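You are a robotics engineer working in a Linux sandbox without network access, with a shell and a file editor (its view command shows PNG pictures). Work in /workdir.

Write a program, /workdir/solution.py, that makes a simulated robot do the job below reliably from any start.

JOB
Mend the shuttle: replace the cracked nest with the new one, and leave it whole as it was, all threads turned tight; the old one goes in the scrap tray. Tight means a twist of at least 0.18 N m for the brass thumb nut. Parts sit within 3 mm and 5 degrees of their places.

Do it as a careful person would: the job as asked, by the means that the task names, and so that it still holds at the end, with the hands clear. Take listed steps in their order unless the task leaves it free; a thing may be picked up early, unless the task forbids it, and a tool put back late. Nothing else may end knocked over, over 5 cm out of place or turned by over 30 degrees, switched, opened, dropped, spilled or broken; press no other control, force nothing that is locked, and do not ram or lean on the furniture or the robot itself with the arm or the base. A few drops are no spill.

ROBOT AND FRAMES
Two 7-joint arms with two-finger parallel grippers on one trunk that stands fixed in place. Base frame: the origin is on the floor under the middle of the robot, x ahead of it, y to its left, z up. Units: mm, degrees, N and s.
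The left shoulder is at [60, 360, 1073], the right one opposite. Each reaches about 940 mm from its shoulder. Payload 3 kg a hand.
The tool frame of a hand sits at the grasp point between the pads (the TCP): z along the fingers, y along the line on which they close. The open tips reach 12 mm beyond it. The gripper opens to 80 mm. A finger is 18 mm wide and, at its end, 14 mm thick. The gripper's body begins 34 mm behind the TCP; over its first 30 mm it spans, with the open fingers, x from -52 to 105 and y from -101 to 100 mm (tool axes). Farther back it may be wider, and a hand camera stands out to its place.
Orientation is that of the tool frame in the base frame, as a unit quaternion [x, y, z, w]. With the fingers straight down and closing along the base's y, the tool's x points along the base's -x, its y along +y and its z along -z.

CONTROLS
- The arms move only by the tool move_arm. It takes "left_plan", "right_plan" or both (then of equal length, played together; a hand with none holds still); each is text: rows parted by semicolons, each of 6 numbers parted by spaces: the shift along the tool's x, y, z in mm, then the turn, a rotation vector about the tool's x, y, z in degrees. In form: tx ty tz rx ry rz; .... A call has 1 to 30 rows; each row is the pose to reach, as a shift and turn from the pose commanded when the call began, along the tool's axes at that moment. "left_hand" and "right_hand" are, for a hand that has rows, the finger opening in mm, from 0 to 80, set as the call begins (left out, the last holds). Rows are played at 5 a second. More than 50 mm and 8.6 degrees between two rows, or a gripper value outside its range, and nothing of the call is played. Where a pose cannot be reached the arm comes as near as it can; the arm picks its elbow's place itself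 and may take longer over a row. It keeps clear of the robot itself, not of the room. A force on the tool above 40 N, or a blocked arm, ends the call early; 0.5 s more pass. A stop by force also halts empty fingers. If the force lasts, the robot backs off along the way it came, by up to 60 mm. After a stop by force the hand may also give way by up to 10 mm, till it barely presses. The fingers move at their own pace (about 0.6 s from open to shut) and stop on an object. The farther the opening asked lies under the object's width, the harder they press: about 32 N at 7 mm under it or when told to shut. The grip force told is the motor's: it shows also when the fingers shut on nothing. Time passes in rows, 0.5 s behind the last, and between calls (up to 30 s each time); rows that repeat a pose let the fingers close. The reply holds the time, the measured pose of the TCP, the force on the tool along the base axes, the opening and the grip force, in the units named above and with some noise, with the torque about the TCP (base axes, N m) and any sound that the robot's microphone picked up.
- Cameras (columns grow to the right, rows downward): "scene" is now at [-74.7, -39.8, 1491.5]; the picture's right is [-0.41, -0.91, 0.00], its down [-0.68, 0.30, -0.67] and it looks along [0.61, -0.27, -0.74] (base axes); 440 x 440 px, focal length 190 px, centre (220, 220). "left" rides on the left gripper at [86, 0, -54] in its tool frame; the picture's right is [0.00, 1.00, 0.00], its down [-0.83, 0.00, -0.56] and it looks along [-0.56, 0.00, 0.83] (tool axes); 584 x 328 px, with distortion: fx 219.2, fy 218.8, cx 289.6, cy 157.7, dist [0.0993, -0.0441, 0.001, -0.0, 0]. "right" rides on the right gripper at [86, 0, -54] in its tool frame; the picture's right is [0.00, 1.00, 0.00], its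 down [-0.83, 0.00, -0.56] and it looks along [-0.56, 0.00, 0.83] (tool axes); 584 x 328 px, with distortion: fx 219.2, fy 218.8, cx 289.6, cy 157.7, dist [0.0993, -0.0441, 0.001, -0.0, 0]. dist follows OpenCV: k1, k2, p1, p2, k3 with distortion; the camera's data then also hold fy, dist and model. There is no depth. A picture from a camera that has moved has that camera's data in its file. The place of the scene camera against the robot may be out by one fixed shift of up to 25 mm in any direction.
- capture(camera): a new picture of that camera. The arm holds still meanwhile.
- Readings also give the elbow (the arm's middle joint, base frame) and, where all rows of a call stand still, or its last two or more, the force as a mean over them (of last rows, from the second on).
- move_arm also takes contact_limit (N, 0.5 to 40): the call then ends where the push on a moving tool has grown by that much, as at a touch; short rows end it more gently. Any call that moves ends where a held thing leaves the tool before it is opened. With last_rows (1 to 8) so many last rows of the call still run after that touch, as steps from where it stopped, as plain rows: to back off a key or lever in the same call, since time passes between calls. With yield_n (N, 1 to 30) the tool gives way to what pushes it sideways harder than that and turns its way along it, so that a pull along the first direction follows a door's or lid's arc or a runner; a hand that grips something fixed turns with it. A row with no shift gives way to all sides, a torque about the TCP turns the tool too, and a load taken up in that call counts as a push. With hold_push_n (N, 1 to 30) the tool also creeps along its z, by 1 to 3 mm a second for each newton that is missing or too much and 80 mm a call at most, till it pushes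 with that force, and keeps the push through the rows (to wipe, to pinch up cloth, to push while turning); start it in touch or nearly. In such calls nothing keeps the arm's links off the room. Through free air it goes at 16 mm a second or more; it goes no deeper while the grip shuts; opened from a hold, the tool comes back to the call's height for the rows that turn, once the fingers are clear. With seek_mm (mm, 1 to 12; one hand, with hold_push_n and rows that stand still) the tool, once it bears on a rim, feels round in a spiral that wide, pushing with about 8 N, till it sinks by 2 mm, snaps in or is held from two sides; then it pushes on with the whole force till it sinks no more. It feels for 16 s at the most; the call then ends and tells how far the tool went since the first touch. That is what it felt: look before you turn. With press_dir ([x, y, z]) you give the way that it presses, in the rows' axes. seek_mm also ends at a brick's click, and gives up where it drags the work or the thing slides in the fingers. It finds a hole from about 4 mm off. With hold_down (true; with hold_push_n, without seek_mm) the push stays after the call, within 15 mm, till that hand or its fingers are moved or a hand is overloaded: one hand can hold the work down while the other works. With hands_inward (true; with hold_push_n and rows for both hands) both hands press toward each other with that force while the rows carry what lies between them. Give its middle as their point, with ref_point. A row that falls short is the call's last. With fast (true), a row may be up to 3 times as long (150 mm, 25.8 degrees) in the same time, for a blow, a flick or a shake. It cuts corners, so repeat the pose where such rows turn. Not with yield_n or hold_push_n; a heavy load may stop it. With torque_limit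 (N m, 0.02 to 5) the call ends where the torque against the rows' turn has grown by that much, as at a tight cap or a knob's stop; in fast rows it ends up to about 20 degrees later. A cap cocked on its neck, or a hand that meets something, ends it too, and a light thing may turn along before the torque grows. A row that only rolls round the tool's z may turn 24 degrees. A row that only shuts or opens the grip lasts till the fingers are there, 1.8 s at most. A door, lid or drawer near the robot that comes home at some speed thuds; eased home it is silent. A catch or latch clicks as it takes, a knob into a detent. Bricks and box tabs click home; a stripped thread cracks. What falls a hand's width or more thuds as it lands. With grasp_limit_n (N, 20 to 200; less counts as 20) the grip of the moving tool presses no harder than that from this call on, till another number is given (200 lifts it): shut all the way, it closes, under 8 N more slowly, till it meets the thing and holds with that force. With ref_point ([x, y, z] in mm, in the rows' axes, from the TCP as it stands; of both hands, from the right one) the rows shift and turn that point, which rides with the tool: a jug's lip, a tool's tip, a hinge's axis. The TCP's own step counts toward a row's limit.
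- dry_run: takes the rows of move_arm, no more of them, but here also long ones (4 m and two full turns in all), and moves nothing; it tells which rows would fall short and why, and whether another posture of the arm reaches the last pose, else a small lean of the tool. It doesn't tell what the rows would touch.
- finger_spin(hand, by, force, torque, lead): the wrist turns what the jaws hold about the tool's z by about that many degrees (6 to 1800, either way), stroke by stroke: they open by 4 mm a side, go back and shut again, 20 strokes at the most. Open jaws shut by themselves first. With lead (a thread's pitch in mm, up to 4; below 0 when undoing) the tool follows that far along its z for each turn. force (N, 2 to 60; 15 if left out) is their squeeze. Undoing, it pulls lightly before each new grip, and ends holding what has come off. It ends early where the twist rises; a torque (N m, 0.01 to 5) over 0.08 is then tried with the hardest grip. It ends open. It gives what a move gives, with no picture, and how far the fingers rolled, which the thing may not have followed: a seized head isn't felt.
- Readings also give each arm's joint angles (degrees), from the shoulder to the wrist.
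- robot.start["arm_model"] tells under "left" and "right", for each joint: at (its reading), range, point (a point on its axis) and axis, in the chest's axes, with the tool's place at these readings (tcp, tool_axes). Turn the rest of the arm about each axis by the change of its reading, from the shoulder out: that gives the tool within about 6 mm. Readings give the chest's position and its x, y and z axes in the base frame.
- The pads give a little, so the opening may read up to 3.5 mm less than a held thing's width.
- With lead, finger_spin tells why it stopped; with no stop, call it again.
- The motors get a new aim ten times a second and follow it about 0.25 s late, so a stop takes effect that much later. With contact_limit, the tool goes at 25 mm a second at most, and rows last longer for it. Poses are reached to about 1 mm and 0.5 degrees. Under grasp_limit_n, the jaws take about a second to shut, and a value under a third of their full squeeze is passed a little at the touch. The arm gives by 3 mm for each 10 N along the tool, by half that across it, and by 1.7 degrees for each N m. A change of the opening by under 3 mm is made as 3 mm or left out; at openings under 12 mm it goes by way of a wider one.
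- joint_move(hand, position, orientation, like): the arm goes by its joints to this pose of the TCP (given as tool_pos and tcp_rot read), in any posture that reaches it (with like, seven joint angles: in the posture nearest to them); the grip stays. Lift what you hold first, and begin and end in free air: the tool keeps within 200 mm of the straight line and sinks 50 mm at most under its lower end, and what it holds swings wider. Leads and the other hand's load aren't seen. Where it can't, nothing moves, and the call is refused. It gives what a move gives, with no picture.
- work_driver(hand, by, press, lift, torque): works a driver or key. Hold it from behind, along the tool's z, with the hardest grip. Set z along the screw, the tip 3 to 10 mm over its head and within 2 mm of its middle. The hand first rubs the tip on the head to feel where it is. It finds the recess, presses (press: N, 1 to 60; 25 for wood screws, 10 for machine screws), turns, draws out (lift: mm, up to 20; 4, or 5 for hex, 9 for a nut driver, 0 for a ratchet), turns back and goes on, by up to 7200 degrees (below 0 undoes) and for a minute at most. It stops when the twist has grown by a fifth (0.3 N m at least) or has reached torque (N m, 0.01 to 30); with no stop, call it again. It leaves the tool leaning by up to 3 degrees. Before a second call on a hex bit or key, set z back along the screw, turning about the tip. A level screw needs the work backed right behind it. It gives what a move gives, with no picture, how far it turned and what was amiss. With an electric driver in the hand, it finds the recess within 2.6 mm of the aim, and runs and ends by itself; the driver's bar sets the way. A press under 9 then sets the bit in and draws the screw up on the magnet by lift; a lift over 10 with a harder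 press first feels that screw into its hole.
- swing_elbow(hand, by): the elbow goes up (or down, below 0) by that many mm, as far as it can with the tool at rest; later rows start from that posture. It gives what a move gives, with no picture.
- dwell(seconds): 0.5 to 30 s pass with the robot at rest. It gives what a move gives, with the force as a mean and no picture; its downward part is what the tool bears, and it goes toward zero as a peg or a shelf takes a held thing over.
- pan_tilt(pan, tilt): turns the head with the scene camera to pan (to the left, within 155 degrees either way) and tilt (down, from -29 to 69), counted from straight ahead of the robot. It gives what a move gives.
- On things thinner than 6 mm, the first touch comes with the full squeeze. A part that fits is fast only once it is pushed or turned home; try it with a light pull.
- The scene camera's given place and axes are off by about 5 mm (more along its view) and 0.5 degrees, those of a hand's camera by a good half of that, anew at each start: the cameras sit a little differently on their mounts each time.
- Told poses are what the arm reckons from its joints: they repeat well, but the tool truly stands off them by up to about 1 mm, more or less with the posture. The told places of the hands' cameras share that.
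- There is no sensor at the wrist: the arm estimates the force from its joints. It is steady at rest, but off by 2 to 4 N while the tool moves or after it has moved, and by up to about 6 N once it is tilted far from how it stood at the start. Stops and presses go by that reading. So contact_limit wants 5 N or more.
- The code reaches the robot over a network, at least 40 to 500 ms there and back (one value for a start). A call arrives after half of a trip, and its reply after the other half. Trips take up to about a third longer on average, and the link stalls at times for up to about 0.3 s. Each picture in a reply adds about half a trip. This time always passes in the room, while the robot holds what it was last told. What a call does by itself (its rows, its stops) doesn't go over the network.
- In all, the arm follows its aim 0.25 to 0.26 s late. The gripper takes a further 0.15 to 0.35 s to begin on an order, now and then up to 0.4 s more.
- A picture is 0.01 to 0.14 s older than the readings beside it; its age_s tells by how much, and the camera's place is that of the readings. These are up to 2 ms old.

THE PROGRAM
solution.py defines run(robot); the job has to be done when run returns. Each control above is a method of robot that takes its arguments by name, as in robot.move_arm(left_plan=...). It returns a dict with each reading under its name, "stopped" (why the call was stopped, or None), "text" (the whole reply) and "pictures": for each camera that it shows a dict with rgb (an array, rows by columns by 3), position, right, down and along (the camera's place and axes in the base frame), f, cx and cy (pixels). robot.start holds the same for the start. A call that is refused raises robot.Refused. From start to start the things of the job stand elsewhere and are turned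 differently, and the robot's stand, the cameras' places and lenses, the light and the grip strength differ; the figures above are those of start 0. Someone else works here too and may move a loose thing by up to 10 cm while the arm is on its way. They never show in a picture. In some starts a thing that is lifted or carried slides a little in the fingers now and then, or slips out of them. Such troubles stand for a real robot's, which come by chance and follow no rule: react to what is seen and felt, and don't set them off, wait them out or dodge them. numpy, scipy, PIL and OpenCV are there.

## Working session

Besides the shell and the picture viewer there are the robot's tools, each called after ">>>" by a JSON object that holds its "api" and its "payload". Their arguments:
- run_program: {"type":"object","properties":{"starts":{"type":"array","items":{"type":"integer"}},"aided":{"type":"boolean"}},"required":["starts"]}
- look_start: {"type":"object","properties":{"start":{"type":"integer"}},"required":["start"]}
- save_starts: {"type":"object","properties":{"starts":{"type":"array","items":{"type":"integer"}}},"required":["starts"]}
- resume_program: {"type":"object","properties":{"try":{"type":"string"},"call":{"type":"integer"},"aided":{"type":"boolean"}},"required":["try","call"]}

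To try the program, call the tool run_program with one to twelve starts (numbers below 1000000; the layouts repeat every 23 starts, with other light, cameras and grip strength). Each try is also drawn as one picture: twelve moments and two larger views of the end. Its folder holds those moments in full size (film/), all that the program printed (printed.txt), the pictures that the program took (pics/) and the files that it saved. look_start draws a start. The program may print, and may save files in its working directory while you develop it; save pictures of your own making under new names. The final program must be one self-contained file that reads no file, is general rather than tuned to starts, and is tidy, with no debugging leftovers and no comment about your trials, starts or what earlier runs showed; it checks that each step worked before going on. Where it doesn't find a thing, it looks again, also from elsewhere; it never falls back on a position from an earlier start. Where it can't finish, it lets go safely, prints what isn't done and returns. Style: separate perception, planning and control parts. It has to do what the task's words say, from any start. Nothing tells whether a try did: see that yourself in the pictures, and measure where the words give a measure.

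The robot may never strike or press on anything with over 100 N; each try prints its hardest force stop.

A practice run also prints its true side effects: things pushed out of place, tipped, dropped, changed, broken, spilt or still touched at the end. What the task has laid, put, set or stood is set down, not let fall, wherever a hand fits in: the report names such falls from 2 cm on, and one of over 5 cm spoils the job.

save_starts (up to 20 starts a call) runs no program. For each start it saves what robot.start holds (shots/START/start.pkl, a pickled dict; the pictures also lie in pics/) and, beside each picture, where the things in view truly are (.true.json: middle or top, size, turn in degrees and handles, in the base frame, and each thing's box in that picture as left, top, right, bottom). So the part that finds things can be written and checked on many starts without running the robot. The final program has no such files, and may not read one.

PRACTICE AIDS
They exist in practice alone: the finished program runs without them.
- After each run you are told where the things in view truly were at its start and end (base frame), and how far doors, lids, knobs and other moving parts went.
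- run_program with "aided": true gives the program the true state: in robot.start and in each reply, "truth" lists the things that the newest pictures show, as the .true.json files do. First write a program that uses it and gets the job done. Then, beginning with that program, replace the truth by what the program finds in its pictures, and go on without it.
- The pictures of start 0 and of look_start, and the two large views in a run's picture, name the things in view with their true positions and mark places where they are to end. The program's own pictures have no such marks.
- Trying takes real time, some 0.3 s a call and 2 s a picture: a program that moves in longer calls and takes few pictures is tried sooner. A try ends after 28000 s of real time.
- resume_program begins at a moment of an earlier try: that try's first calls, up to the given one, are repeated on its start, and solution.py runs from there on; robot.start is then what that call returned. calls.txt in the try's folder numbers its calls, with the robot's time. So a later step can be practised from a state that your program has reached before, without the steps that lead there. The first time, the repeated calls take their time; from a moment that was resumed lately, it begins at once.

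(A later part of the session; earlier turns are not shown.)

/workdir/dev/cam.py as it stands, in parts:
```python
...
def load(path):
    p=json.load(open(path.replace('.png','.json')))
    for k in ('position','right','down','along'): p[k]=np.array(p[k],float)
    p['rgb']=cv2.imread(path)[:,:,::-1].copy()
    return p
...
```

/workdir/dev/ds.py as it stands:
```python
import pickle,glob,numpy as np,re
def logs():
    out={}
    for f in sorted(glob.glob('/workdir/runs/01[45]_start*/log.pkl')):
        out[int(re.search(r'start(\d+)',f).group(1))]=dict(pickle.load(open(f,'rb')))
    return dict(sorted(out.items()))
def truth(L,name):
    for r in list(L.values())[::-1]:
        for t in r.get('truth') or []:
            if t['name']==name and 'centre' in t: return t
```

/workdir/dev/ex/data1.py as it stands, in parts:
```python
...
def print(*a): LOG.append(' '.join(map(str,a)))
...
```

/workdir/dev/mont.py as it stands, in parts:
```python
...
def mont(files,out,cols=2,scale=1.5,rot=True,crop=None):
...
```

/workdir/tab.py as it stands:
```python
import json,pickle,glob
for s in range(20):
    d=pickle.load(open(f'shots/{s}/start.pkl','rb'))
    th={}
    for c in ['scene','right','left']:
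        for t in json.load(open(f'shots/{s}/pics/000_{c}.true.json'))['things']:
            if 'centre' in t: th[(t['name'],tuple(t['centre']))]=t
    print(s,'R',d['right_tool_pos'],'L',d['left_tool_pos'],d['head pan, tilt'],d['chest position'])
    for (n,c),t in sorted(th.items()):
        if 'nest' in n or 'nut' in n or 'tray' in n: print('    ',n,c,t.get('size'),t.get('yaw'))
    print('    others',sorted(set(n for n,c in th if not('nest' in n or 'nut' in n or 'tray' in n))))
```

```bash
cd /workdir && cat dev/src/30_view.py && cat tmp/dims.py
```

```text
# =============================================================================
# Perception: pictures and model fitting
# =============================================================================

class Camera:
    """What is learnt about the hand camera: its true seat on the hand, and its colour cast."""

    def __init__(self):
        self.error = np.zeros(6)
        self.cast = None

    def seat(self, error=None):
        return CAMERA_SEAT @ nudge(self.error if error is None else error)


class View:
    """One picture of the hand camera, straightened, with the tool's pose and opening."""

    def __init__(self, picture, tool, opening, camera):
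        self.tool, self.opening, self.camera = tool, opening, camera
        self.focal = np.array([picture['f'], picture.get('fy', picture['f'])], float)
        self.centre = np.array([picture['cx'], picture['cy']], float)
        lens = np.array([[self.focal[0], 0, self.centre[0]], [0, self.focal[1], self.centre[1]], [0, 0, 1]])
        rgb = np.asarray(picture['rgb'], np.float32)
        self.height, self.width = rgb.shape[:2]
        u, v = cv2.initUndistortRectifyMap(lens, np.asarray(picture.get('dist', np.zeros(5)), float),
                                           None, lens, (self.width, self.height), cv2.CV_32FC1)
        self.rgb = cv2.remap(rgb, u, v, cv2.INTER_CUBIC, borderMode=cv2.BORDER_REPLICATE).clip(0, 255)
        self.framed = (u > 1) & (u < self.width - 2) & (v > 1) & (v < self.height - 2)
        self.smooth = cv2.GaussianBlur(self.rgb, (0, 0), 0.6)
        self.colours = self._sort_colours()
        self.fingers = [finger.moved(tool) for finger in fingers_at(opening)]

    def _sort_colours(self):
        """Masks of the colours that matter, by hue, with the blue mat as the reference for white."""
        level = np.log(self.smooth + 4)
        chroma = np.dstack([level[..., 0] - level[..., 1], level[..., 1] - level[..., 2]])
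        if self.camera.cast is None:
            blue = (chroma[..., 0] < -0.12) & (chroma.sum(2) < -0.25) & (chroma[..., 1] < 0.05)
            blue &= self.smooth[..., 1] > 40
            if blue.mean() > 0.04:
                self.camera.cast = np.median(chroma[blue], axis=0) - MAT_CHROMA
        if self.camera.cast is not None:
            chroma = chroma - self.camera.cast
        hue = np.degrees(np.arctan2(chroma[..., 1], chroma[..., 0])) % 360
        strength = np.hypot(chroma[..., 0], chroma[..., 1])
        return {name: (hue > low) & (hue < high) & (strength > least) & self.framed
                for name, (low, high, least) in HUES.items()}

    def eye(self, error=None):
        """The camera's pose in the base frame."""
        return self.tool @ self.camera.seat(error)

    def project(self, points, eye=None):
        local = carry(inverse(self.eye() if eye is None else eye), points)
        return local[..., :2] / np.maximum(local[..., 2:], 1.0) * self.focal + self.centre

    def onto_level(self, pixel, z):
        """Where the ray through a pixel meets a level plane; None if it does not."""
        eye = self.eye()
        ray = eye[:3, :3] @ np.append((np.asarray(pixel) - self.centre) / self.focal, 1.0)
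        return eye[:3, 3] + ray * (z - eye[2, 3]) / ray[2] if ray[2] < -0.1 else None

    def look_up(self, mask, pixels):
        """A mask's values at the pixels; False outside the picture."""
        u, v = np.round(pixels.clip(-1, 9999)).astype(int).T
        inside = (u >= 0) & (u < self.width) & (v >= 0) & (v < self.height)
        return inside & mask[v.clip(0, self.height - 1), u.clip(0, self.width - 1)]

    def outline(self, things, grow=0):
        """The mask of the pixels that the things cover."""
        mask = np.zeros((self.height, self.width), np.uint8)
        eye = self.eye()
        for thing in things:
            for solid in thing.shape.solids:
                corners = carry(thing.pose, solid.corners)
                if ((corners - eye[:3, 3]) @ eye[:3, 2]).min() > 5:
                    pixels = np.round(self.project(corners, eye).clip(-4000, 4000) * 8).astype(np.int32)
                    cv2.fillConvexPoly(mask, cv2.convexHull(pixels), 1, cv2.LINE_8, 3)
        if grow:
            mask = cv2.dilate(mask, np.ones((2 * grow + 1,) * 2, np.uint8))
        return mask > 0

    def trace(self, thing, eye, hiders, reach):
        """Search across the thing's visible lines for edges in the picture.

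        Gives the numbers of the model points, the unit normals of their lines,
        the pixels of the edges and how clear each edge is (0 to 1).
        """
        points = carry(thing.pose, thing.shape.points)
        pixels = self.project(points, eye)
        along = self.project(points + thing.shape.tangents @ thing.pose[:3, :3].T * 0.1, eye) - pixels
        seen = self.look_up(self.framed, pixels)
        for hider in [thing, *hiders]:
            seen &= ~hider.hides(eye[:3, 3], points)
        index = np.flatnonzero(seen)
        if not len(index):
            return index, np.zeros((0, 2)), np.zeros((0, 2)), np.zeros(0)
        pixels, along = pixels[index], along[index]
        along /= np.linalg.norm(along, axis=1, keepdims=True) + 1e-9
        normals = along[:, ::-1] * [-1, 1]

        steps = np.arange(-np.ceil(2 * reach) - 2, np.ceil(2 * reach) + 3) / 2
        profile = 0
        for side in (-1, 0, 1):
            grid = (pixels + side * along)[:, None] + steps[:, None] * normals[:, None]
            profile = profile + cv2.remap(self.smooth, grid.astype(np.float32), None, cv2.INTER_LINEAR) / 3
        rise = np.linalg.norm(profile[:, 2:] - profile[:, :-2], axis=2)
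        middle, steps = rise[:, 1:-1], steps[2:-2]
        peaks = (middle >= rise[:, :-2]) & (middle > rise[:, 2:])
        best = (np.sqrt(middle) * peaks * np.exp(-(steps / reach) ** 2)).argmax(1)
        rows = np.arange(len(index))
        before, peak, after = (rise[rows, best + k] for k in range(3))
        offset = steps[best] + 0.25 * (after - before) / np.maximum(2 * peak - before - after, 1e-6)
        contrast = peak / (np.linalg.norm(profile[rows, best + 2], axis=1) + 40)
        clear = np.clip((contrast - 0.015) / 0.05, 0, 1) * peaks[rows, best]
        return index, normals, pixels + np.clip(offset, -reach - 1, reach + 1)[:, None] * normals, clear


def fit_edges(model, start, spread, reaches=(4.0, 3.0, 2.0, 1.5)):
    """Adjust parameters till the model's lines lie on edges in the pictures.

    model(parameters) lists (view, camera pose, thing, things that may hide it);
    spread tells how far each parameter may be from its start. Gives the
    parameters and the share of the visible model points that found their edge.
    """
    start, spread = np.asarray(start, float), np.asarray(spread, float)
    now, share = start.copy(), 0.0
    for reach in reaches:
        traces = [view.trace(thing, eye, hiders, reach) for view, eye, thing, hiders in model(now)]
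        clear = np.concatenate([trace[3] for trace in traces])
        if len(clear) < 8:
            return start, 0.0

        def misses(parameters):
            return np.concatenate([
                ((view.project(carry(thing.pose, thing.shape.points[index]), eye) - edges) * normals).sum(1)
                for (view, eye, thing, _), (index, normals, edges, _) in zip(model(parameters), traces)])

        miss = misses(now)
        slopes = np.array([(misses(now + 0.01 * step) - miss) / 0.01 for step in np.diag(spread)]).T
        for scale in (0.6 * reach, 0.4 * reach, 0.3 * reach):
            weighted = slopes.T * clear / (1 + (miss / scale) ** 2)
            step = -np.linalg.solve(weighted @ slopes + np.eye(len(now)), weighted @ miss + (now - start) / spread)
            now, miss = now + step * spread, miss + slopes @ step
        share = float(np.mean(np.sqrt(clear) * np.exp(-(miss / 1.0) ** 2)))
    return now, share
import sys; sys.path.insert(0,'dev')
from ds import *
exec(open('dev/src/10_geometry.py').read())
CAMERA_SEAT=np.eye(4); a=np.radians(34.2)
CAMERA_SEAT[:3,:3]=np.array([[0,1,0],[-np.cos(a),0,-np.sin(a)],[-np.sin(a),0,np.cos(a)]]).T; CAMERA_SEAT[:3,3]=[86.4,0,-54.2]
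MAT_CHROMA=np.array([-0.48,-0.30]); HUES={'mat':(190,235,.27)}
FINGER=Shape([Solid.box((-9,9),(-1,14),(-6,12)),Solid([(x,y,z) for x in (-10,10) for y,z in ((6,-6),(15,-6),(14,-24),(24,-24))]),Solid.box((-11,11),(8,26),(-50,-22))])
def fingers_at(w): return [Thing(FINGER,turn('z',a)@shift(y=w/2)) for a in (0,180)]
exec(open('dev/src/30_view.py').read())
def told(p):
    T=np.eye(4); R=np.c_[p['right'],p['down'],p['along']]; U,_,V=np.linalg.svd(R); T[:3,:3]=U@V; T[:3,3]=p['position']; return T
OPEN={'nut90':44,'nut0':44,'new':64,'shut':0}
def views(L,cam,tags=None):
    return {t:View(r['pictures']['right'],told(r['pictures']['right'])@inverse(CAMERA_SEAT),OPEN.get(t,80),cam) for t,r in L.items() if tags is None or t in tags}
class Lite:
    """shape with fixed sample counts"""
    def __init__(s,solids,lines,counts):
        s.solids=solids; P=[];T=[]
        for line,c in zip(lines,counts):
            line=np.asarray(line,float); a,b=line[:-1],line[1:]
            t=(np.arange(c)+.5)/c
            P.append((a[:,None]+t[None,:,None]*(b-a)[:,None]).reshape(-1,3)); d=(b-a)/np.linalg.norm(b-a,axis=1,keepdims=True); T.append(np.repeat(d,c,0))
        s.points=np.vstack(P); s.tangents=np.vstack(T)
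def draw(v,items,center=None,half=(130,90),S=4,reach=1.5):
    im=cv2.resize((255*(v.rgb[:,:,::-1]/255)**.8).astype(np.uint8),None,fx=S,fy=S,interpolation=cv2.INTER_CUBIC)
    for th,hid in items:
        idx,n,e,c=v.trace(th,v.eye(),hid,reach); px=v.project(carry(th.pose,th.shape.points[idx]))
        for p,q,w in zip(px,e,c):
            cv2.circle(im,tuple(np.round((p+.5)*S-.5).astype(int)),1,(255,0,255) if w>.3 and np.linalg.norm(p-q)<.7 else (0,0,255) if w>.3 else (255,255,0),-1)
    if center is not None:
        u,w=(v.project(np.array(center,float))*S).astype(int); im=cv2.copyMakeBorder(im,2000,2000,2000,2000,0)
        im=im[w+2000-half[1]*S:w+2000+half[1]*S,u+2000-half[0]*S:u+2000+half[0]*S]
    return im[::-1,::-1]
# shuttle frame: x along the studs toward the end wall, z=0 on the bench
names='px0 px1 py pz sx0 sx1 sy sz sr nr nz hr hz br bz kx ky ox oy oz wx0 wx1 wy wz'.split()
D0=dict(px0=-77,px1=99,py=50,pz=12,sx0=-66,sx1=84,sy=39,sz=14,sr=4.3,nr=13.5,nz=54,hr=4,hz=53.5,br=13.8,bz=42.5,kx=13,ky=8,ox=52,oy=20,oz=36,wx0=99,wx1=103,wy=61,wz=56)
SOL=[Solid.box((-77,99),(-50,50),(0,11.8)),Solid.box((99,103),(-60,60),(0,56)),Solid.box((-52,52),(-20,20),(12,35.8))]+[Solid.drum(13.7,(42.7,53.3),x) for x in (-38,38)]+[Solid.drum(8,(36,43),x) for x in (-38,38)]
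def shuttle(d):
    L=[([(d['px1'],d['py'],d['pz']),(d['px0'],d['py'],d['pz']),(d['px0'],-d['py'],d['pz']),(d['px1'],-d['py'],d['pz'])],16)]
    L+=[(ring(d['sr'],d['sz'],x,y,10),1) for x in (d['sx0'],d['sx1']) for y in (-d['sy'],d['sy'])]
    for x in (-38,38): L+=[(ring(d['nr'],d['nz'],x),1),(ring(d['hr'],d['hz'],x,0,10),1),(ring(d['br'],d['bz'],x),1)]
    L+=[(oblong((-d['kx'],d['kx']),(-d['ky'],d['ky']),d['oz']),4)]+[(oblong((-d['ox'],d['ox']),(-d['oy'],d['oy']),z),10) for z in (d['oz'],d['pz'])]
    L+=[(oblong((d['wx0'],d['wx1']),(-d['wy'],d['wy']),d['wz']),8)]
    return Lite(SOL,*zip(*L))
if __name__=='__main__':
    np.set_printoptions(precision=2,suppress=True,linewidth=220)
    LL=logs(); L=LL[15]; cam=Camera(); V=views(L,cam,('s3','sh0','sh-60','sh60','sh90','nut90','nut0'))
    c=truth(L,'cracked nest')['centre']; sh=shuttle(D0)
    def model(p):
        th=Thing(sh,shift(c[0]+p[6],c[1]+p[7],720)@turn('z',90+p[8]))
        return [(v,v.eye(p[:6]),th,v.fingers) for v in V.values()]
    p,sc=fit_edges(model,np.zeros(9),[3,3,4,.3,.3,.3,1,1,.3],(6,6,4,3,2)); print(p,sc); cam.error=p[:6]
    th=model(p)[0][2]
    from mont import mont
    mont([draw(V[t],[(th,V[t].fingers)],[c[0],c[1]+20,740],(150,100),3) for t in ('sh0','sh60','nut90','nut0')],'tmp/m1.png',scale=1,rot=False)
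```

```bash
cd /workdir && cat dev/ds.py dev/ex/data1.py dev/lib0.py dev/mont.py; cat tmp/dims4.py
```

```text
import pickle,glob,numpy as np,re
def logs():
    out={}
    for f in sorted(glob.glob('/workdir/runs/01[45]_start*/log.pkl')):
        out[int(re.search(r'start(\d+)',f).group(1))]=dict(pickle.load(open(f,'rb')))
    return dict(sorted(out.items()))
def truth(L,name):
    for r in list(L.values())[::-1]:
        for t in r.get('truth') or []:
            if t['name']==name and 'centre' in t: return t
import numpy as np, pickle, builtins
LOG=[]
def print(*a): LOG.append(' '.join(map(str,a)))
from scipy.spatial.transform import Rotation
DOWN = np.diag([-1., 1., -1.])
def turn(axis, deg): return Rotation.from_euler(axis, deg, degrees=True).as_matrix()
class Pose:
    def __init__(s,p,yaw=0.,lean=0.,roll=0.):
        s.p=np.array(p,float); s.a=np.array([yaw,lean,roll],float)
        s.R=turn('z',yaw)@DOWN@turn('y',lean)@turn('x',roll)
    @staticmethod
    def of(p,R,near):
        y,l,r=Rotation.from_matrix(DOWN@R).as_euler('ZYX',degrees=True)
        y=-y; y+=360*round((near-y)/360)
        return Pose(p,y,l,r)
    def toward(s,o,t): return Pose(s.p+t*(o.p-s.p),*(s.a+t*(o.a-s.a)))
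class Arm:
    def __init__(s,robot,side):
        s.r,s.side,s.rep=robot,side,robot.start; s.aim=s.meas(0); s.log=[]
    def rd(s,k): return s.rep[s.side+'_'+k]
    def meas(s,near): return Pose.of(s.rd('tool_pos'),Rotation.from_quat(s.rd('tcp_rot')).as_matrix(),near)
    def play(s,poses,opening=None,**kw):
        rows=[]
        for q in poses:
            rows.append(np.r_[s.aim.R.T@(q.p-s.aim.p),Rotation.from_matrix(s.aim.R.T@q.R).as_rotvec(degrees=True)])
        kw[s.side+'_plan']='; '.join(' '.join('%.3f'%v for v in r) for r in rows)
        if opening is not None: kw[s.side+'_hand']=opening
        t=s.rep['time']; s.rep=s.r.move_arm(**kw); s.aim=poses[-1]; m=s.meas(s.aim.a[0])
        print('%s rows %d dt %.1f aim'%(s.side,len(rows),s.rep['time']-t),s.aim.p.round(),s.aim.a.round(),'err',(m.p-s.aim.p).round(1),(m.a-s.aim.a).round(2),'w',s.rd('width'),'F',s.rd('contact_force'),'el',s.rd('elbow'),'j',s.rd('joint angles'),s.rep['stopped'])
        if s.rep['stopped']: raise SystemExit
    def go(s,g,opening=None,rot=8.,extra=0):
        n=int(max(1,np.ceil(np.linalg.norm(g.p-s.aim.p)/45),np.ceil(np.abs(g.a-s.aim.a).sum()/rot)))
        s.play([s.aim.toward(g,min(1,(i+1)/n)) for i in range(n+extra)],opening)
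    def cap(s,tag):
        r=s.r.capture(camera=s.side); s.log.append((tag,r)); return r
Rot=Rotation
class Kin:
    def __init__(s, start, side):
        m=start['arm_model'][side]
        s.at=np.array(m['at']); s.rng=np.array(m['range']); c=np.array(start['chest position'])
        s.pt=np.array(m['point'])+c; s.ax=np.array(m['axis']); s.ax/=np.linalg.norm(s.ax,axis=1,keepdims=True)
        s.tcp=np.array(m['tcp'])+c; s.R=Rot.from_matrix(np.array(m['tool_axes']).T).as_matrix()
    def fk(s,q):
        R=np.eye(3);t=np.zeros(3);P=[];A=[]
        for i in range(7):
            p=R@s.pt[i]+t;a=R@s.ax[i];P.append(p);A.append(a)
            Q=Rot.from_rotvec(a*np.radians(q[i]-s.at[i])).as_matrix()
            R=Q@R;t=Q@(t-p)+p
        return R@s.tcp+t,R@s.R,np.array(P),np.array(A)
    def jac(s,q):
        p,R,P,A=s.fk(q)
        return p,R,np.vstack([np.cross(A,p-P).T,A.T])

def ik(k,p,R,q0,j3):
    q=np.array(q0,float); q[2]=j3; free=[0,1,3,4,5,6]
    for i in range(100):
        pp,RR,J=k.jac(q)
        e=np.r_[(p-pp)/300,Rot.from_matrix(R.as_matrix()@RR.T).as_rotvec()]
        if np.linalg.norm(e)<1e-5: break
        J=J[:,free].copy(); J[:3]/=300
        d=J.T@np.linalg.solve(J@J.T+1e-3*np.eye(6),e); d*=min(1,0.2/np.abs(d).max())
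        q[free]+=np.degrees(d)
    return q,np.linalg.norm(e)
def find(reps,name):
    for r in reps[::-1]:
        for t in r.get('truth') or []:
            if t['name']==name and 'centre' in t: return t
def run(robot):
    a=Arm(robot,'right'); l=Arm(robot,'left'); a.log.append(('start',robot.start))
    T=lambda n: find([r for _,r in a.log],n)
    l.go(Pose([480,300,1050]))
    c=np.array(T('cracked nest')['centre']); wall=c[1]-296
    try:
        a.go(Pose([640,wall+400,1000])); a.cap('s1')
        a.go(Pose([640,wall+170,1000])); a.cap('s2')
        a.go(Pose([760,wall+290,950],0,10)); a.cap('s3')
        a.go(Pose([c[0],c[1],850],0)); a.cap('sh0')
        a.go(Pose([c[0],c[1],850],-60)); a.cap('sh-60')
        a.go(Pose([c[0]-20,c[1]+10,870],60))
        a.cap('sh60')
        t=a.rep['time']; g=Pose([c[0],c[1],850],90); q=np.array(a.rd('joint angles'))
        q,_=ik(Kin(robot.start,'right'),g.p,Rotation.from_matrix(g.R),q,[5,0,-5,-10,-20][int(abs(robot.start['right_tool_pos'][0]))%5])
        a.rep=robot.joint_move(hand='right',position=g.p.tolist(),orientation=Rotation.from_matrix(g.R).as_quat().tolist(),like=q.tolist()); a.aim=g; m=a.meas(90)
        print('jm',a.rep['time']-t,m.p-g.p,m.a-g.a,q,a.rd('joint angles'),a.rd('elbow'))
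        a.cap('sh90')
        a.go(Pose([c[0],c[1]-38,815],90),44); a.cap('nut90')
        a.go(Pose([c[0],c[1]+38,815],0),rot=8); a.cap('nut0')
        a.go(Pose([c[0],c[1]+38,860],0))
        n=T('new nest'); p=np.array(n['centre'])
        a.go(Pose([min(p[0],780),max(p[1],wall+125),830],0),64); a.cap('new')
        t=T('scrap tray'); p=np.array(t['centre'])
        a.go(Pose([700,c[1],880],0),0,extra=3); a.cap('shut')
        a.go(Pose([min(p[0],740),p[1],860],0),80); a.cap('tray')
    except SystemExit: print('ABORT')
    open('log.txt','w').write('\n'.join(LOG))
    pickle.dump([(t,{k:v for k,v in r.items()}) for t,r in a.log],open('log.pkl','wb'))
import numpy as np, json, pickle
from scipy.spatial.transform import Rotation as Rot

def down_rot(yaw, pitch=0.0):
    """fingers down, camera toward the robot at yaw 0; pitch tips the fingers about the tool y"""
    return Rot.from_euler('z', yaw, degrees=True) * Rot.from_quat([0,1,0,0]) * Rot.from_euler('y', pitch, degrees=True)

class Arm:
    def __init__(s, robot, side):
        s.r, s.side, s.last = robot, side, robot.start
    @property
    def pos(s): return np.array(s.last[s.side+'_tool_pos'], float)
    @property
    def rot(s): return Rot.from_quat(s.last[s.side+'_tcp_rot'])
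    def show(s, tag=''):
        l=s.last; k=s.side
        print(tag, 't', l['time'], 'p', l[k+'_tool_pos'], 'ypr', np.round((s.rot*Rot.from_quat([0,1,0,0]).inv()).as_euler('zyx',degrees=True),1), 'F', l[k+'_contact_force'], 'T', l[k+'_torque'], 'w', l[k+'_width'], 'g', l[k+'_grasp_force'], 'j', l[k+'_joint angles'], 'stop', l['stopped'])
    def go(s, p, R=None, width=None, step=40., turn=8., extra=0, **kw):
        R = s.rot if R is None else R
        p0, R0 = s.pos, s.rot
        d = R0.inv().apply(np.array(p, float)-p0); rv = (R0.inv()*R).as_rotvec(degrees=True)
        n = int(max(1, np.ceil(np.linalg.norm(d)/step), np.ceil(np.linalg.norm(rv)/turn)))
        if n>30-extra:
            s.go((p0+np.array(p))/2, R0*Rot.from_rotvec(rv/2,degrees=True), width, step, turn, **kw)
            return s.go(p,R,width,step,turn,extra,**kw)
        rows=[np.r_[d,rv]*min(1,(i+1)/n) for i in range(n+extra)]
        a={s.side+'_plan':'; '.join(' '.join('%.3f'%v for v in r) for r in rows)}
        if width is not None: a[s.side+'_hand']=width
        s.last=s.r.move_arm(**a, **kw)
        if extra_(s.last): print('      >',extra_(s.last)[:300], s.last[s.side+'_tool_pos'])
        return s.last
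    def cap(s):
        s.last2=s.r.capture(camera=s.side)
        return s.last2['pictures'][s.side]
    def look(s, target, dist, yaw, pitch):
        R=down_rot(yaw,pitch)
        along=R.apply([-0.5615,0,0.8275])
        cam=np.array(target)-dist*along
        s.go(cam-R.apply([86,0,-54]),R)
        s.show('look')
        return s.cap()

def truth(rep, key):
    t=rep.get('truth')
    if t is None: return None
    th=t['things'] if isinstance(t,dict) else t
    return [(x['name'],x.get('centre'),x.get('yaw'),x.get('tilt')) for x in th if key in x['name'] and 'centre' in x]
def extra(rep):
    skip=('left_','right_','chest','head pan','time','right joints','left joints')
    return ' | '.join(l for l in rep['text'].split('\n') if not l.startswith(skip))
import numpy as np
from scipy.spatial.transform import Rotation as Rot
class Kin:
    def __init__(s, start, side):
        m=start['arm_model'][side]
        s.at=np.array(m['at']); s.rng=np.array(m['range']); c=np.array(start['chest position'])
        s.pt=np.array(m['point'])+c; s.ax=np.array(m['axis']); s.ax/=np.linalg.norm(s.ax,axis=1,keepdims=True)
        s.tcp=np.array(m['tcp'])+c; s.R=Rot.from_matrix(np.array(m['tool_axes']).T).as_matrix()
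    def fk(s,q):
        R=np.eye(3);t=np.zeros(3);P=[];A=[]
        for i in range(7):
            p=R@s.pt[i]+t;a=R@s.ax[i];P.append(p);A.append(a)
            Q=Rot.from_rotvec(a*np.radians(q[i]-s.at[i])).as_matrix()
            R=Q@R;t=Q@(t-p)+p
        return R@s.tcp+t,R@s.R,np.array(P),np.array(A)
    def jac(s,q):
        p,R,P,A=s.fk(q)
        return p,R,np.vstack([np.cross(A,p-P).T,A.T])

def ik(k,p,R,q0,j3):
    q=np.array(q0,float); q[2]=j3; free=[0,1,3,4,5,6]
    for i in range(100):
        pp,RR,J=k.jac(q)
        e=np.r_[(p-pp)/300,Rot.from_matrix(R.as_matrix()@RR.T).as_rotvec()]
        if np.linalg.norm(e)<1e-5: break
        J=J[:,free].copy(); J[:3]/=300
        d=J.T@np.linalg.solve(J@J.T+1e-3*np.eye(6),e); d*=min(1,0.2/np.abs(d).max())
        q[free]+=np.degrees(d)
    return q,np.linalg.norm(e)
def raw(a,rows,width=None,tag='',**kw):
    d={a.side+'_plan':'; '.join(' '.join('%.3f'%v for v in r) for r in rows)}
    if width is not None: d[a.side+'_hand']=width
    a.last=a.r.move_arm(**d,**kw); a.show(tag); e=extra(a.last)
    if e: print('      ',e)
    if 'blocked' in e: raise SystemExit
    return a.last
Z=[0]*6
def roll(total,lead=0,step=24):
    n=int(np.ceil(abs(total)/step)); return [[0,0,lead*total*(i+1)/n/360,0,0,total*(i+1)/n] for i in range(n)]
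def yaw_of(a): return (a.rot*Rot.from_quat([0,1,0,0]).inv()).as_euler('zyx',degrees=True)[0]

extra_=extra
import cv2,numpy as np,sys
def mont(files,out,cols=2,scale=1.5,rot=True,crop=None):
    ims=[]
    for f in files:
        im=cv2.imread(f) if isinstance(f,str) else f
        if crop: im=im[crop[1]:crop[3],crop[0]:crop[2]]
        if rot: im=im[::-1,::-1]
        im=cv2.resize(np.ascontiguousarray(im),None,fx=scale,fy=scale,interpolation=cv2.INTER_CUBIC)
        if isinstance(f,str): cv2.putText(im,'/'.join(f.split('/')[-3::2]),(3,14),0,0.45,(255,255,255),1)
        ims.append(im)
    H=max(i.shape[0] for i in ims);W=max(i.shape[1] for i in ims)
    ims=[cv2.copyMakeBorder(i,0,H-i.shape[0],0,W-i.shape[1],0) for i in ims]
    while len(ims)%cols: ims.append(np.zeros_like(ims[0]))
    cv2.imwrite(out,np.vstack([np.hstack(ims[i:i+cols]) for i in range(0,len(ims),cols)]))
src=open('tmp/dims3.py').read()
src=src.replace("D,P=pickle.load(open('tmp/dims.pkl','rb'))","D,F0,P=pickle.load(open('tmp/dims3.pkl','rb'))").replace("D.update(px0=-80,py=52,sx0=-68,sx1=84,sy=40,wx0=100,wx1=100.01,wy=63,wz=58,kx=13,ky=8)","")
src=src.replace("ff=['tz','by','oy','iy','pz','bz']","F.update(F0); F.update(iy=8.5,pz=-5.5); ff=['tz','by','oy','iy','pz','bz','fx']").replace(",'shut')),c=",")),c=").replace("(0,'shut')","(0,'nut90')").replace("open('tmp/dims3.pkl','wb')","open('tmp/dims4.pkl','wb')")
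src=src.replace("fit_edges(model,[x,y,0,0],[3,3,4,.3],(5,3,2)) for x in (-2.5,0,2.5) for y in (-2.5,0,2.5))","fit_edges(model,[x,y,z,0],[3,3,4,.3],(5,3,2)) for x in (-2.5,0,2.5) for y in (-2.5,0,2.5) for z in (-5,-1,3))").replace("if it in(0,4)","if it in(4,)")
exec(src)
```

```bash
cd /workdir && cat tmp/dims3.py; python3 -c "
import pickle;D,F,P=pickle.load(open('tmp/dims4.pkl','rb'));print(D);print(F);print(P)"; python3 tab.py | head -80; cat shots/0/*.true.json | head -150
```

```text
exec(open('tmp/dims.py').read().split("if __name__")[0])
np.set_printoptions(precision=2,suppress=True,linewidth=220)
LL=logs(); D,P=pickle.load(open('tmp/dims.pkl','rb'))
D.update(px0=-80,py=52,sx0=-68,sx1=84,sy=40,wx0=100,wx1=100.01,wy=63,wz=58,kx=13,ky=8)
free='px0 py sz sr nr nz hr hz br bz kx ky ox oy oz wy wz'.split()
F=dict(tz=12,by=8.7,oy=13.4,iy=7.3,pz=-6.3,fx=8.8,bz=-6.3); ff=['tz','by','oy','iy','pz','bz']
def finger(f):
    L=[([(f['fx'],1.5,f['tz']),(f['fx'],12.5,f['tz'])],8),([(f['fx'],f['by'],-5),(f['fx'],f['by'],11)],8),([(f['fx'],f['oy'],-5),(f['fx'],f['oy'],11)],6),
       ([(7.5,f['iy'],f['pz']),(-7.5,f['iy'],f['pz'])],8),([(-f['fx'],1,f['bz']),(-f['fx'],6.5,f['bz'])],5)]
    return Lite([Solid.box((0,1),(0,1),(100,101))],*zip(*L))
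MIR=np.diag([1,-1,1,1.])
def fing(v,sh): return [Thing(sh,v.tool@m@shift(y=v.opening/2)) for m in (np.eye(4),MIR)]
S={}
for s,L in LL.items():
    cam=Camera(); S[s]=dict(cam=cam,V=views(L,cam,('s1','s2','s3','sh0','sh-60','sh60','sh90','nut90','nut0','new','shut')),c=truth(L,'cracked nest')['centre'],p=P[s])
def place(e,p): return shift(e['c'][0]+p[6],e['c'][1]+p[7],720+p[8])@turn('z',90+p[9])
def refit(e,sh,fs=None):
    def model(p):
        th=Thing(sh,place(e,p)); out=[(v,v.eye(p[:6]),th,v.fingers) for v in e['V'].values()]
        if fs: out+=[(v,v.eye(p[:6]),f,[]) for v in e['V'].values() for f in fing(v,fs)]
        return out
    e['p'],sc=fit_edges(model,e['p'],[3,3,4,.3,.3,.3,1,1,1,.3],(3,2,1.5)); e['cam'].error=e['p'][:6]; return sc
for it in range(5):
    sh=shuttle(D)
    for s,e in S.items():
        sc=refit(e,sh,finger(F) if it>0 else None)
        if it in(0,4): print(s,e['p'],round(sc,2))
    # keep the mean bench height at its true value
    dz=np.mean([e['p'][8] for e in S.values()])
    for e in S.values():
        e['p'][8]-=dz; e['p'][:3]+=CAMERA_SEAT[:3,:3].T@[0,0,dz]; e['cam'].error=e['p'][:6]
    def model(q):
        sh=shuttle({**D,**dict(zip(free,q))})
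        return [(v,v.eye(),Thing(sh,place(e,e['p'])),v.fingers) for e in S.values() for t,v in e['V'].items() if t in ('sh0','sh-60','sh60','sh90','nut90','nut0')]
    q,sc=fit_edges(model,[D[n] for n in free],[2]*len(free),(2,1.5)); D.update(zip(free,q))
    def model(q):
        fs=finger({**F,**dict(zip(ff,q))})
        return [(v,v.eye(),f,[]) for e in S.values() for t,v in e['V'].items() for f in fing(v,fs)]
    q,sc2=fit_edges(model,[F[n] for n in ff],[2]*len(ff),(4,3,2,1.5)); F.update(zip(ff,q))
    print(round(dz,2),{k:round(float(v),2) for k,v in F.items()},round(sc2,2))
print({k:round(float(v),1) for k,v in D.items()},sc)
print('mean err',np.mean([e['p'] for e in S.values()],0))
pickle.dump((D,F,{s:e['p'] for s,e in S.items()}),open('tmp/dims3.pkl','wb'))
fs=finger(F)
for s,e in S.items():
    V=[e['V'][t] for t in ('s1','s2','s3')]
    def model(p): return [(v,v.eye(np.r_[p[:3],0,0,p[3]]),f,[]) for v in V for f in fing(v,fs)]
    p,sc=max((fit_edges(model,[x,y,0,0],[3,3,4,.3],(5,3,2)) for x in (-2.5,0,2.5) for y in (-2.5,0,2.5)),key=lambda r:r[1])
    v=V[0]; X=v.tool@[0,0,20,1]; 
    print(s,p,round(sc,2),'tcp+20 seen off by',(inverse(v.tool)@v.eye(np.r_[p[:3],0,0,p[3]])@inverse(v.eye())@X)[:3]-[0,0,20])
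from mont import mont
mont([draw(S[s]['V'][t],[(f,[]) for f in fing(S[s]['V'][t],fs)],(S[s]['V'][t].tool@[0,0,0,1])[:3],(140,45),4) for s,t in ((15,'s1'),(0,'shut'),(6,'nut0'),(11,'sh60'))],'tmp/m1.png',scale=.8,rot=False)
{'px0': np.float64(-79.34021495516572), 'px1': np.float64(98.99999999952942), 'py': np.float64(51.333710090089184), 'pz': 12, 'sx0': -68, 'sx1': 84, 'sy': 40, 'sz': np.float64(13.626404338583296), 'sr': np.float64(4.5738700544904445), 'nr': np.float64(13.208459428878042), 'nz': np.float64(54.127064238643676), 'hr': np.float64(4.51145543518933), 'hz': np.float64(53.814985264112444), 'br': np.float64(12.985730490956426), 'bz': np.float64(42.232551075937224), 'kx': np.float64(12.871960753866817), 'ky': np.float64(7.940695643279229), 'ox': np.float64(51.64251217189467), 'oy': np.float64(19.86692193167139), 'oz': np.float64(35.62531043517387), 'wx0': 100, 'wx1': 100.01, 'wy': np.float64(62.906551109712844), 'wz': np.float64(58.04202451572991)}
{'tz': np.float64(9.45666518536008), 'by': np.float64(9.33707066043854), 'oy': np.float64(14.197808044711516), 'iy': np.float64(7.937459842628401), 'pz': np.float64(-5.919790978346218), 'fx': np.float64(8.900285061736817), 'bz': np.float64(-5.293367008999117)}
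{0: array([ 0.07149374, -1.33602576, -4.94871925, -0.30871901, -0.04593848,
       -0.19367872, -0.71397383,  0.38421197, -0.15113333,  0.05293279]), 1: array([-1.5590471 ,  1.13131763, -0.35915658, -0.30672484,  0.52247047,
       -0.02712683,  0.63777029, -0.12077817, -0.34941513,  0.05898656]), 3: array([-0.2420068 , -1.95176573, -3.01554104, -0.36517127,  0.0663271 ,
        0.13992988,  0.1643092 ,  0.86565921,  0.04711451,  0.09070336]), 4: array([-1.99970385,  2.76257083,  0.72099898,  0.09673157, -0.03884168,
       -0.08516148, -0.75412492,  0.34830922,  0.18330367, -0.03647906]), 6: array([ 2.7062375 ,  2.977833  , -1.9231803 ,  0.18187997, -0.0261451 ,
        0.03440358, -0.37708572,  0.44906279, -0.04942761,  0.06698632]), 9: array([-0.25890148,  2.10195359, -1.46136039,  0.05560817,  0.37693996,
        0.26082616, -0.28786763, -0.14413219, -0.05244188,  0.09761191]), 10: array([-0.77123477,  1.97970895, -5.15128392, -0.06873396, -0.07105145,
        0.03418713, -0.74593413,  0.36579646, -0.37035537,  0.04164856]), 11: array([-1.75341462,  2.96174386, -2.6187805 , -0.28608107, -0.14599314,
        0.22651783,  0.65116899,  0.81845285,  0.14312762,  0.01995371]), 12: array([-0.66108253, -1.36121048, -0.65173096, -0.07167868,  0.12341808,
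        0.17769252,  0.31676227, -0.37432753,  0.07990694, -0.06125388]), 15: array([ 0.79680137,  1.34198566, -4.14836145, -0.22265019,  0.00926243,
        0.09089286, -0.1530807 ,  0.74664868,  0.21633315,  0.06153611]), 17: array([ 2.12651216,  2.64866743,  2.58360093, -0.06050401,  0.23719436,
       -0.18302395, -0.16809725, -1.47043744,  0.48001654,  0.01922282]), 19: array([-2.4224851 , -0.20816015, -0.22772735, -0.05733678,  0.02230936,
       -0.24503003, -0.37803305,  1.85048498, -0.17702911,  0.04206985])}
0 R [453.4, -441.3, 1067.5] L [483.0, 44.1, 984.2] [-24.0, 48.1] [0.1, 0.2, 1073.0]
     brass thumb nut (770.0, -283.0, 765.0) [28.0, 28.0, 18.0] -90.0
     brass thumb nut (770.0, -207.0, 765.0) [28.0, 28.0, 18.0] -90.0
     cracked nest (770.0, -245.0, 744.0) [104.0, 40.0, 24.0] -90.0
     new nest (642.0, -404.0, 732.0) [104.0, 40.0, 24.0] 47.0
     scrap tray (716.0, 1.0, 740.0) [110.0, 160.0, 40.0] -91.0
    others ['green test lead', 'power lever', 'white plug', 'white test lead']
1 R [511.4, -356.6, 992.9] L [481.1, 65.2, 1009.2] [-11.6, 48.4] [0.0, 0.1, 1073.1]
     brass thumb nut (770.0, -283.0, 765.0) [28.0, 28.0, 18.0] -90.0
     brass thumb nut (770.0, -207.0, 765.0) [28.0, 28.0, 18.0] -90.0
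     cracked nest (770.0, -245.0, 744.0) [104.0, 40.0, 24.0] -90.0
     new nest (824.0, -380.0, 732.0) [104.0, 40.0, 24.0] 61.0
     scrap tray (695.0, -41.0, 740.0) [110.0, 160.0, 40.0] -89.0
    others ['green test lead', 'power lever', 'white plug', 'white test lead']
2 R [421.3, -304.8, 1070.5] L [408.0, 45.7, 1068.6] [-12.0, 42.9] [0.1, 0.2, 1073.1]
     brass thumb nut (770.0, -283.0, 765.0) [28.0, 28.0, 18.0] -90.0
     brass thumb nut (770.0, -207.0, 765.0) [28.0, 28.0, 18.0] -90.0
     cracked nest (770.0, -245.0, 744.0) [104.0, 40.0, 24.0] -90.0
     new nest (692.0, -368.0, 732.0) [104.0, 40.0, 24.0] -85.0
    others ['white plug']
3 R [504.5, -374.0, 1058.1] L [554.7, -16.7, 981.0] [-8.5, 43.8] [-0.1, -0.0, 1073.1]
     brass thumb nut (770.0, -333.0, 765.0) [28.0, 28.0, 18.0] -90.0
     brass thumb nut (770.0, -257.0, 765.0) [28.0, 28.0, 18.0] -90.0
     cracked nest (770.0, -295.0, 744.0) [104.0, 40.0, 24.0] -90.0
     new nest (650.0, -316.0, 732.0) [104.0, 40.0, 24.0] 109.0
     scrap tray (715.0, -65.0, 740.0) [110.0, 160.0, 40.0] -85.0
    others ['green plug', 'green test lead', 'power lever', 'white plug', 'white test lead']
4 R [432.1, -328.1, 1069.9] L [407.7, 48.2, 1050.4] [-4.9, 43.1] [-0.1, 0.0, 1073.0]
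     brass thumb nut (770.0, -333.0, 765.0) [28.0, 28.0, 18.0] -90.0
     brass thumb nut (770.0, -257.0, 765.0) [28.0, 28.0, 18.0] -90.0
     cracked nest (770.0, -295.0, 744.0) [104.0, 40.0, 24.0] -90.0
     new nest (864.0, -220.0, 732.0) [104.0, 40.0, 24.0] -114.0
     scrap tray (672.0, -58.0, 740.0) [110.0, 160.0, 40.0] -81.0
    others ['white plug', 'white test lead']
5 R [412.0, -379.7, 987.4] L [478.8, 77.1, 990.0] [-17.7, 41.7] [0.0, 0.1, 1072.9]
     brass thumb nut (770.0, -283.0, 765.0) [28.0, 28.0, 18.0] -90.0
     brass thumb nut (770.0, -207.0, 765.0) [28.0, 28.0, 18.0] -90.0
     cracked nest (770.0, -245.0, 744.0) [104.0, 40.0, 24.0] -90.0
     new nest (743.0, -422.0, 732.0) [104.0, 40.0, 24.0] 33.0
     scrap tray (682.0, -30.0, 740.0) [110.0, 160.0, 40.0] -103.0
    others ['green test lead', 'power lever', 'white plug', 'white test lead']
6 R [503.5, -463.3, 1086.1] L [407.5, 51.4, 1051.0] [-14.2, 47.8] [-0.0, -0.1, 1073.1]
     brass thumb nut (770.0, -333.0, 765.0) [28.0, 28.0, 18.0] -90.0
     brass thumb nut (770.0, -257.0, 765.0) [28.0, 28.0, 18.0] -90.0
     cracked nest (770.0, -295.0, 744.0) [104.0, 40.0, 24.0] -90.0
     new nest (661.0, -352.0, 732.0) [104.0, 40.0, 24.0] 17.0
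    others ['white plug', 'white test lead']
7 R [458.8, -303.4, 1028.6] L [485.4, 11.9, 1069.4] [-8.2, 43.0] [0.0, 0.1, 1073.1]
     brass thumb nut (770.0, -283.0, 765.0) [28.0, 28.0, 18.0] -90.0
     brass thumb nut (770.0, -207.0, 765.0) [28.0, 28.0, 18.0] -90.0
     cracked nest (770.0, -245.0, 744.0) [104.0, 40.0, 24.0] -90.0
     new nest (760.0, -374.0, 732.0) [104.0, 40.0, 24.0] -178.0
     scrap tray (735.0, -14.0, 740.0) [110.0, 160.0, 40.0] -103.0
    others ['white plug', 'white test lead']
8 R [500.9, -431.2, 1023.7] L [409.3, 32.2, 1075.9] [-7.1, 50.1] [-0.1, 0.0, 1073.2]
     brass thumb nut (770.0, -283.0, 765.0) [28.0, 28.0, 18.0] -90.0
     brass thumb nut (770.0, -207.0, 765.0) [28.0, 28.0, 18.0] -90.0
     cracked nest (770.0, -245.0, 744.0) [104.0, 40.0, 24.0] -90.0
     new nest (661.0, -398.0, 732.0) [104.0, 40.0, 24.0] -57.0
    others ['white plug']
9 R [427.7, -429.6, 985.1] L [482.4, 47.1, 1030.4] [-13.2, 43.5] [-0.1, -0.0, 1073.0]
     brass thumb nut (770.0, -283.0, 765.0) [28.0, 28.0, 18.0] -90.0
     brass thumb nut (770.0, -207.0, 765.0) [28.0, 28.0, 18.0] -90.0
     cracked nest (770.0, -245.0, 744.0) [104.0, 40.0, 24.0] -90.0
     new nest (694.0, -470.0, 732.0) [104.0, 40.0, 24.0] 29.0
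     scrap tray (703.0, -32.0, 740.0) [110.0, 160.0, 40.0] -70.0
    others ['green test lead', 'power lever', 'white plug', 'white test lead']
10 R [384.0, -349.3, 1048.0] L [640.6, 29.2, 1077.1] [-17.9, 44.0] [-0.1, 0.0, 1072.8]
     brass thumb nut (770.0, -283.0, 765.0) [28.0, 28.0, 18.0] -90.0
     brass thumb nut (770.0, -207.0, 765.0) [28.0, 28.0, 18.0] -90.0
     cracked nest (770.0, -245.0, 744.0) [104.0, 40.0, 24.0] -90.0
     new nest (657.0, -432.0, 732.0) [104.0, 40.0, 24.0] -16.0
     scrap tray (813.0, -40.0, 740.0) [110.0, 160.0, 40.0] -112.0
    others ['green plug', 'green test lead', 'power lever', 'white plug', 'white test lead']
11 R [567.4, -408.8, 1010.2] L [481.6, 62.9, 1010.9] [-8.9, 31.9] [0.0, 0.0, 1073.1]
     brass thumb nut (770.0, -283.0, 765.0) [28.0, 28.0, 18.0] -90.0
     brass thumb nut (770.0, -207.0, 765.0) [28.0, 28.0, 18.0] -90.0
     cracked nest (770.0, -245.0, 744.0) [104.0, 40.0, 24.0] -90.0
     new nest (696.0, -390.0, 732.0) [104.0, 40.0, 24.0] 49.0
     scrap tray (796.0, -29.0, 740.0) [110.0, 160.0, 40.0] -115.0Exception ignored on flushing sys.stdout:
BrokenPipeError: [Errno 32] Broken pipe
cat: 'shots/0/*.true.json': No such file or directory
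```

View /workdir/start0/pics/000_scene.png

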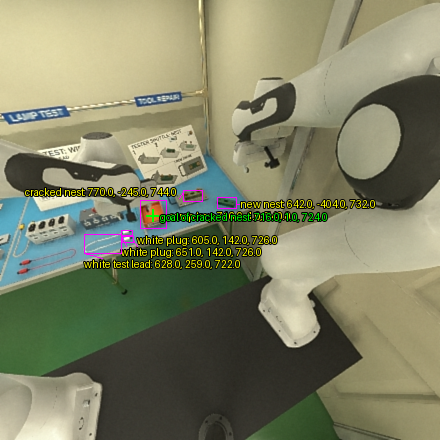

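```bash
cd /workdir && cat > tmp/show.py <<'E'
import sys; sys.path.insert(0,'dev')
from ds import *
from mont import mont
LL=logs()
ims=[]
for s in (0,9,15):
    for t in ('s1','s2','s3'):
        ims.append(np.asarray(LL[s][t]['pictures']['right']['rgb'])[:,:,::-1].astype(np.uint8))
mont(ims,'tmp/m0.png',cols=3,scale=1.1,rot=False)
E
python3 tmp/show.py
```

```text
(no output)
```

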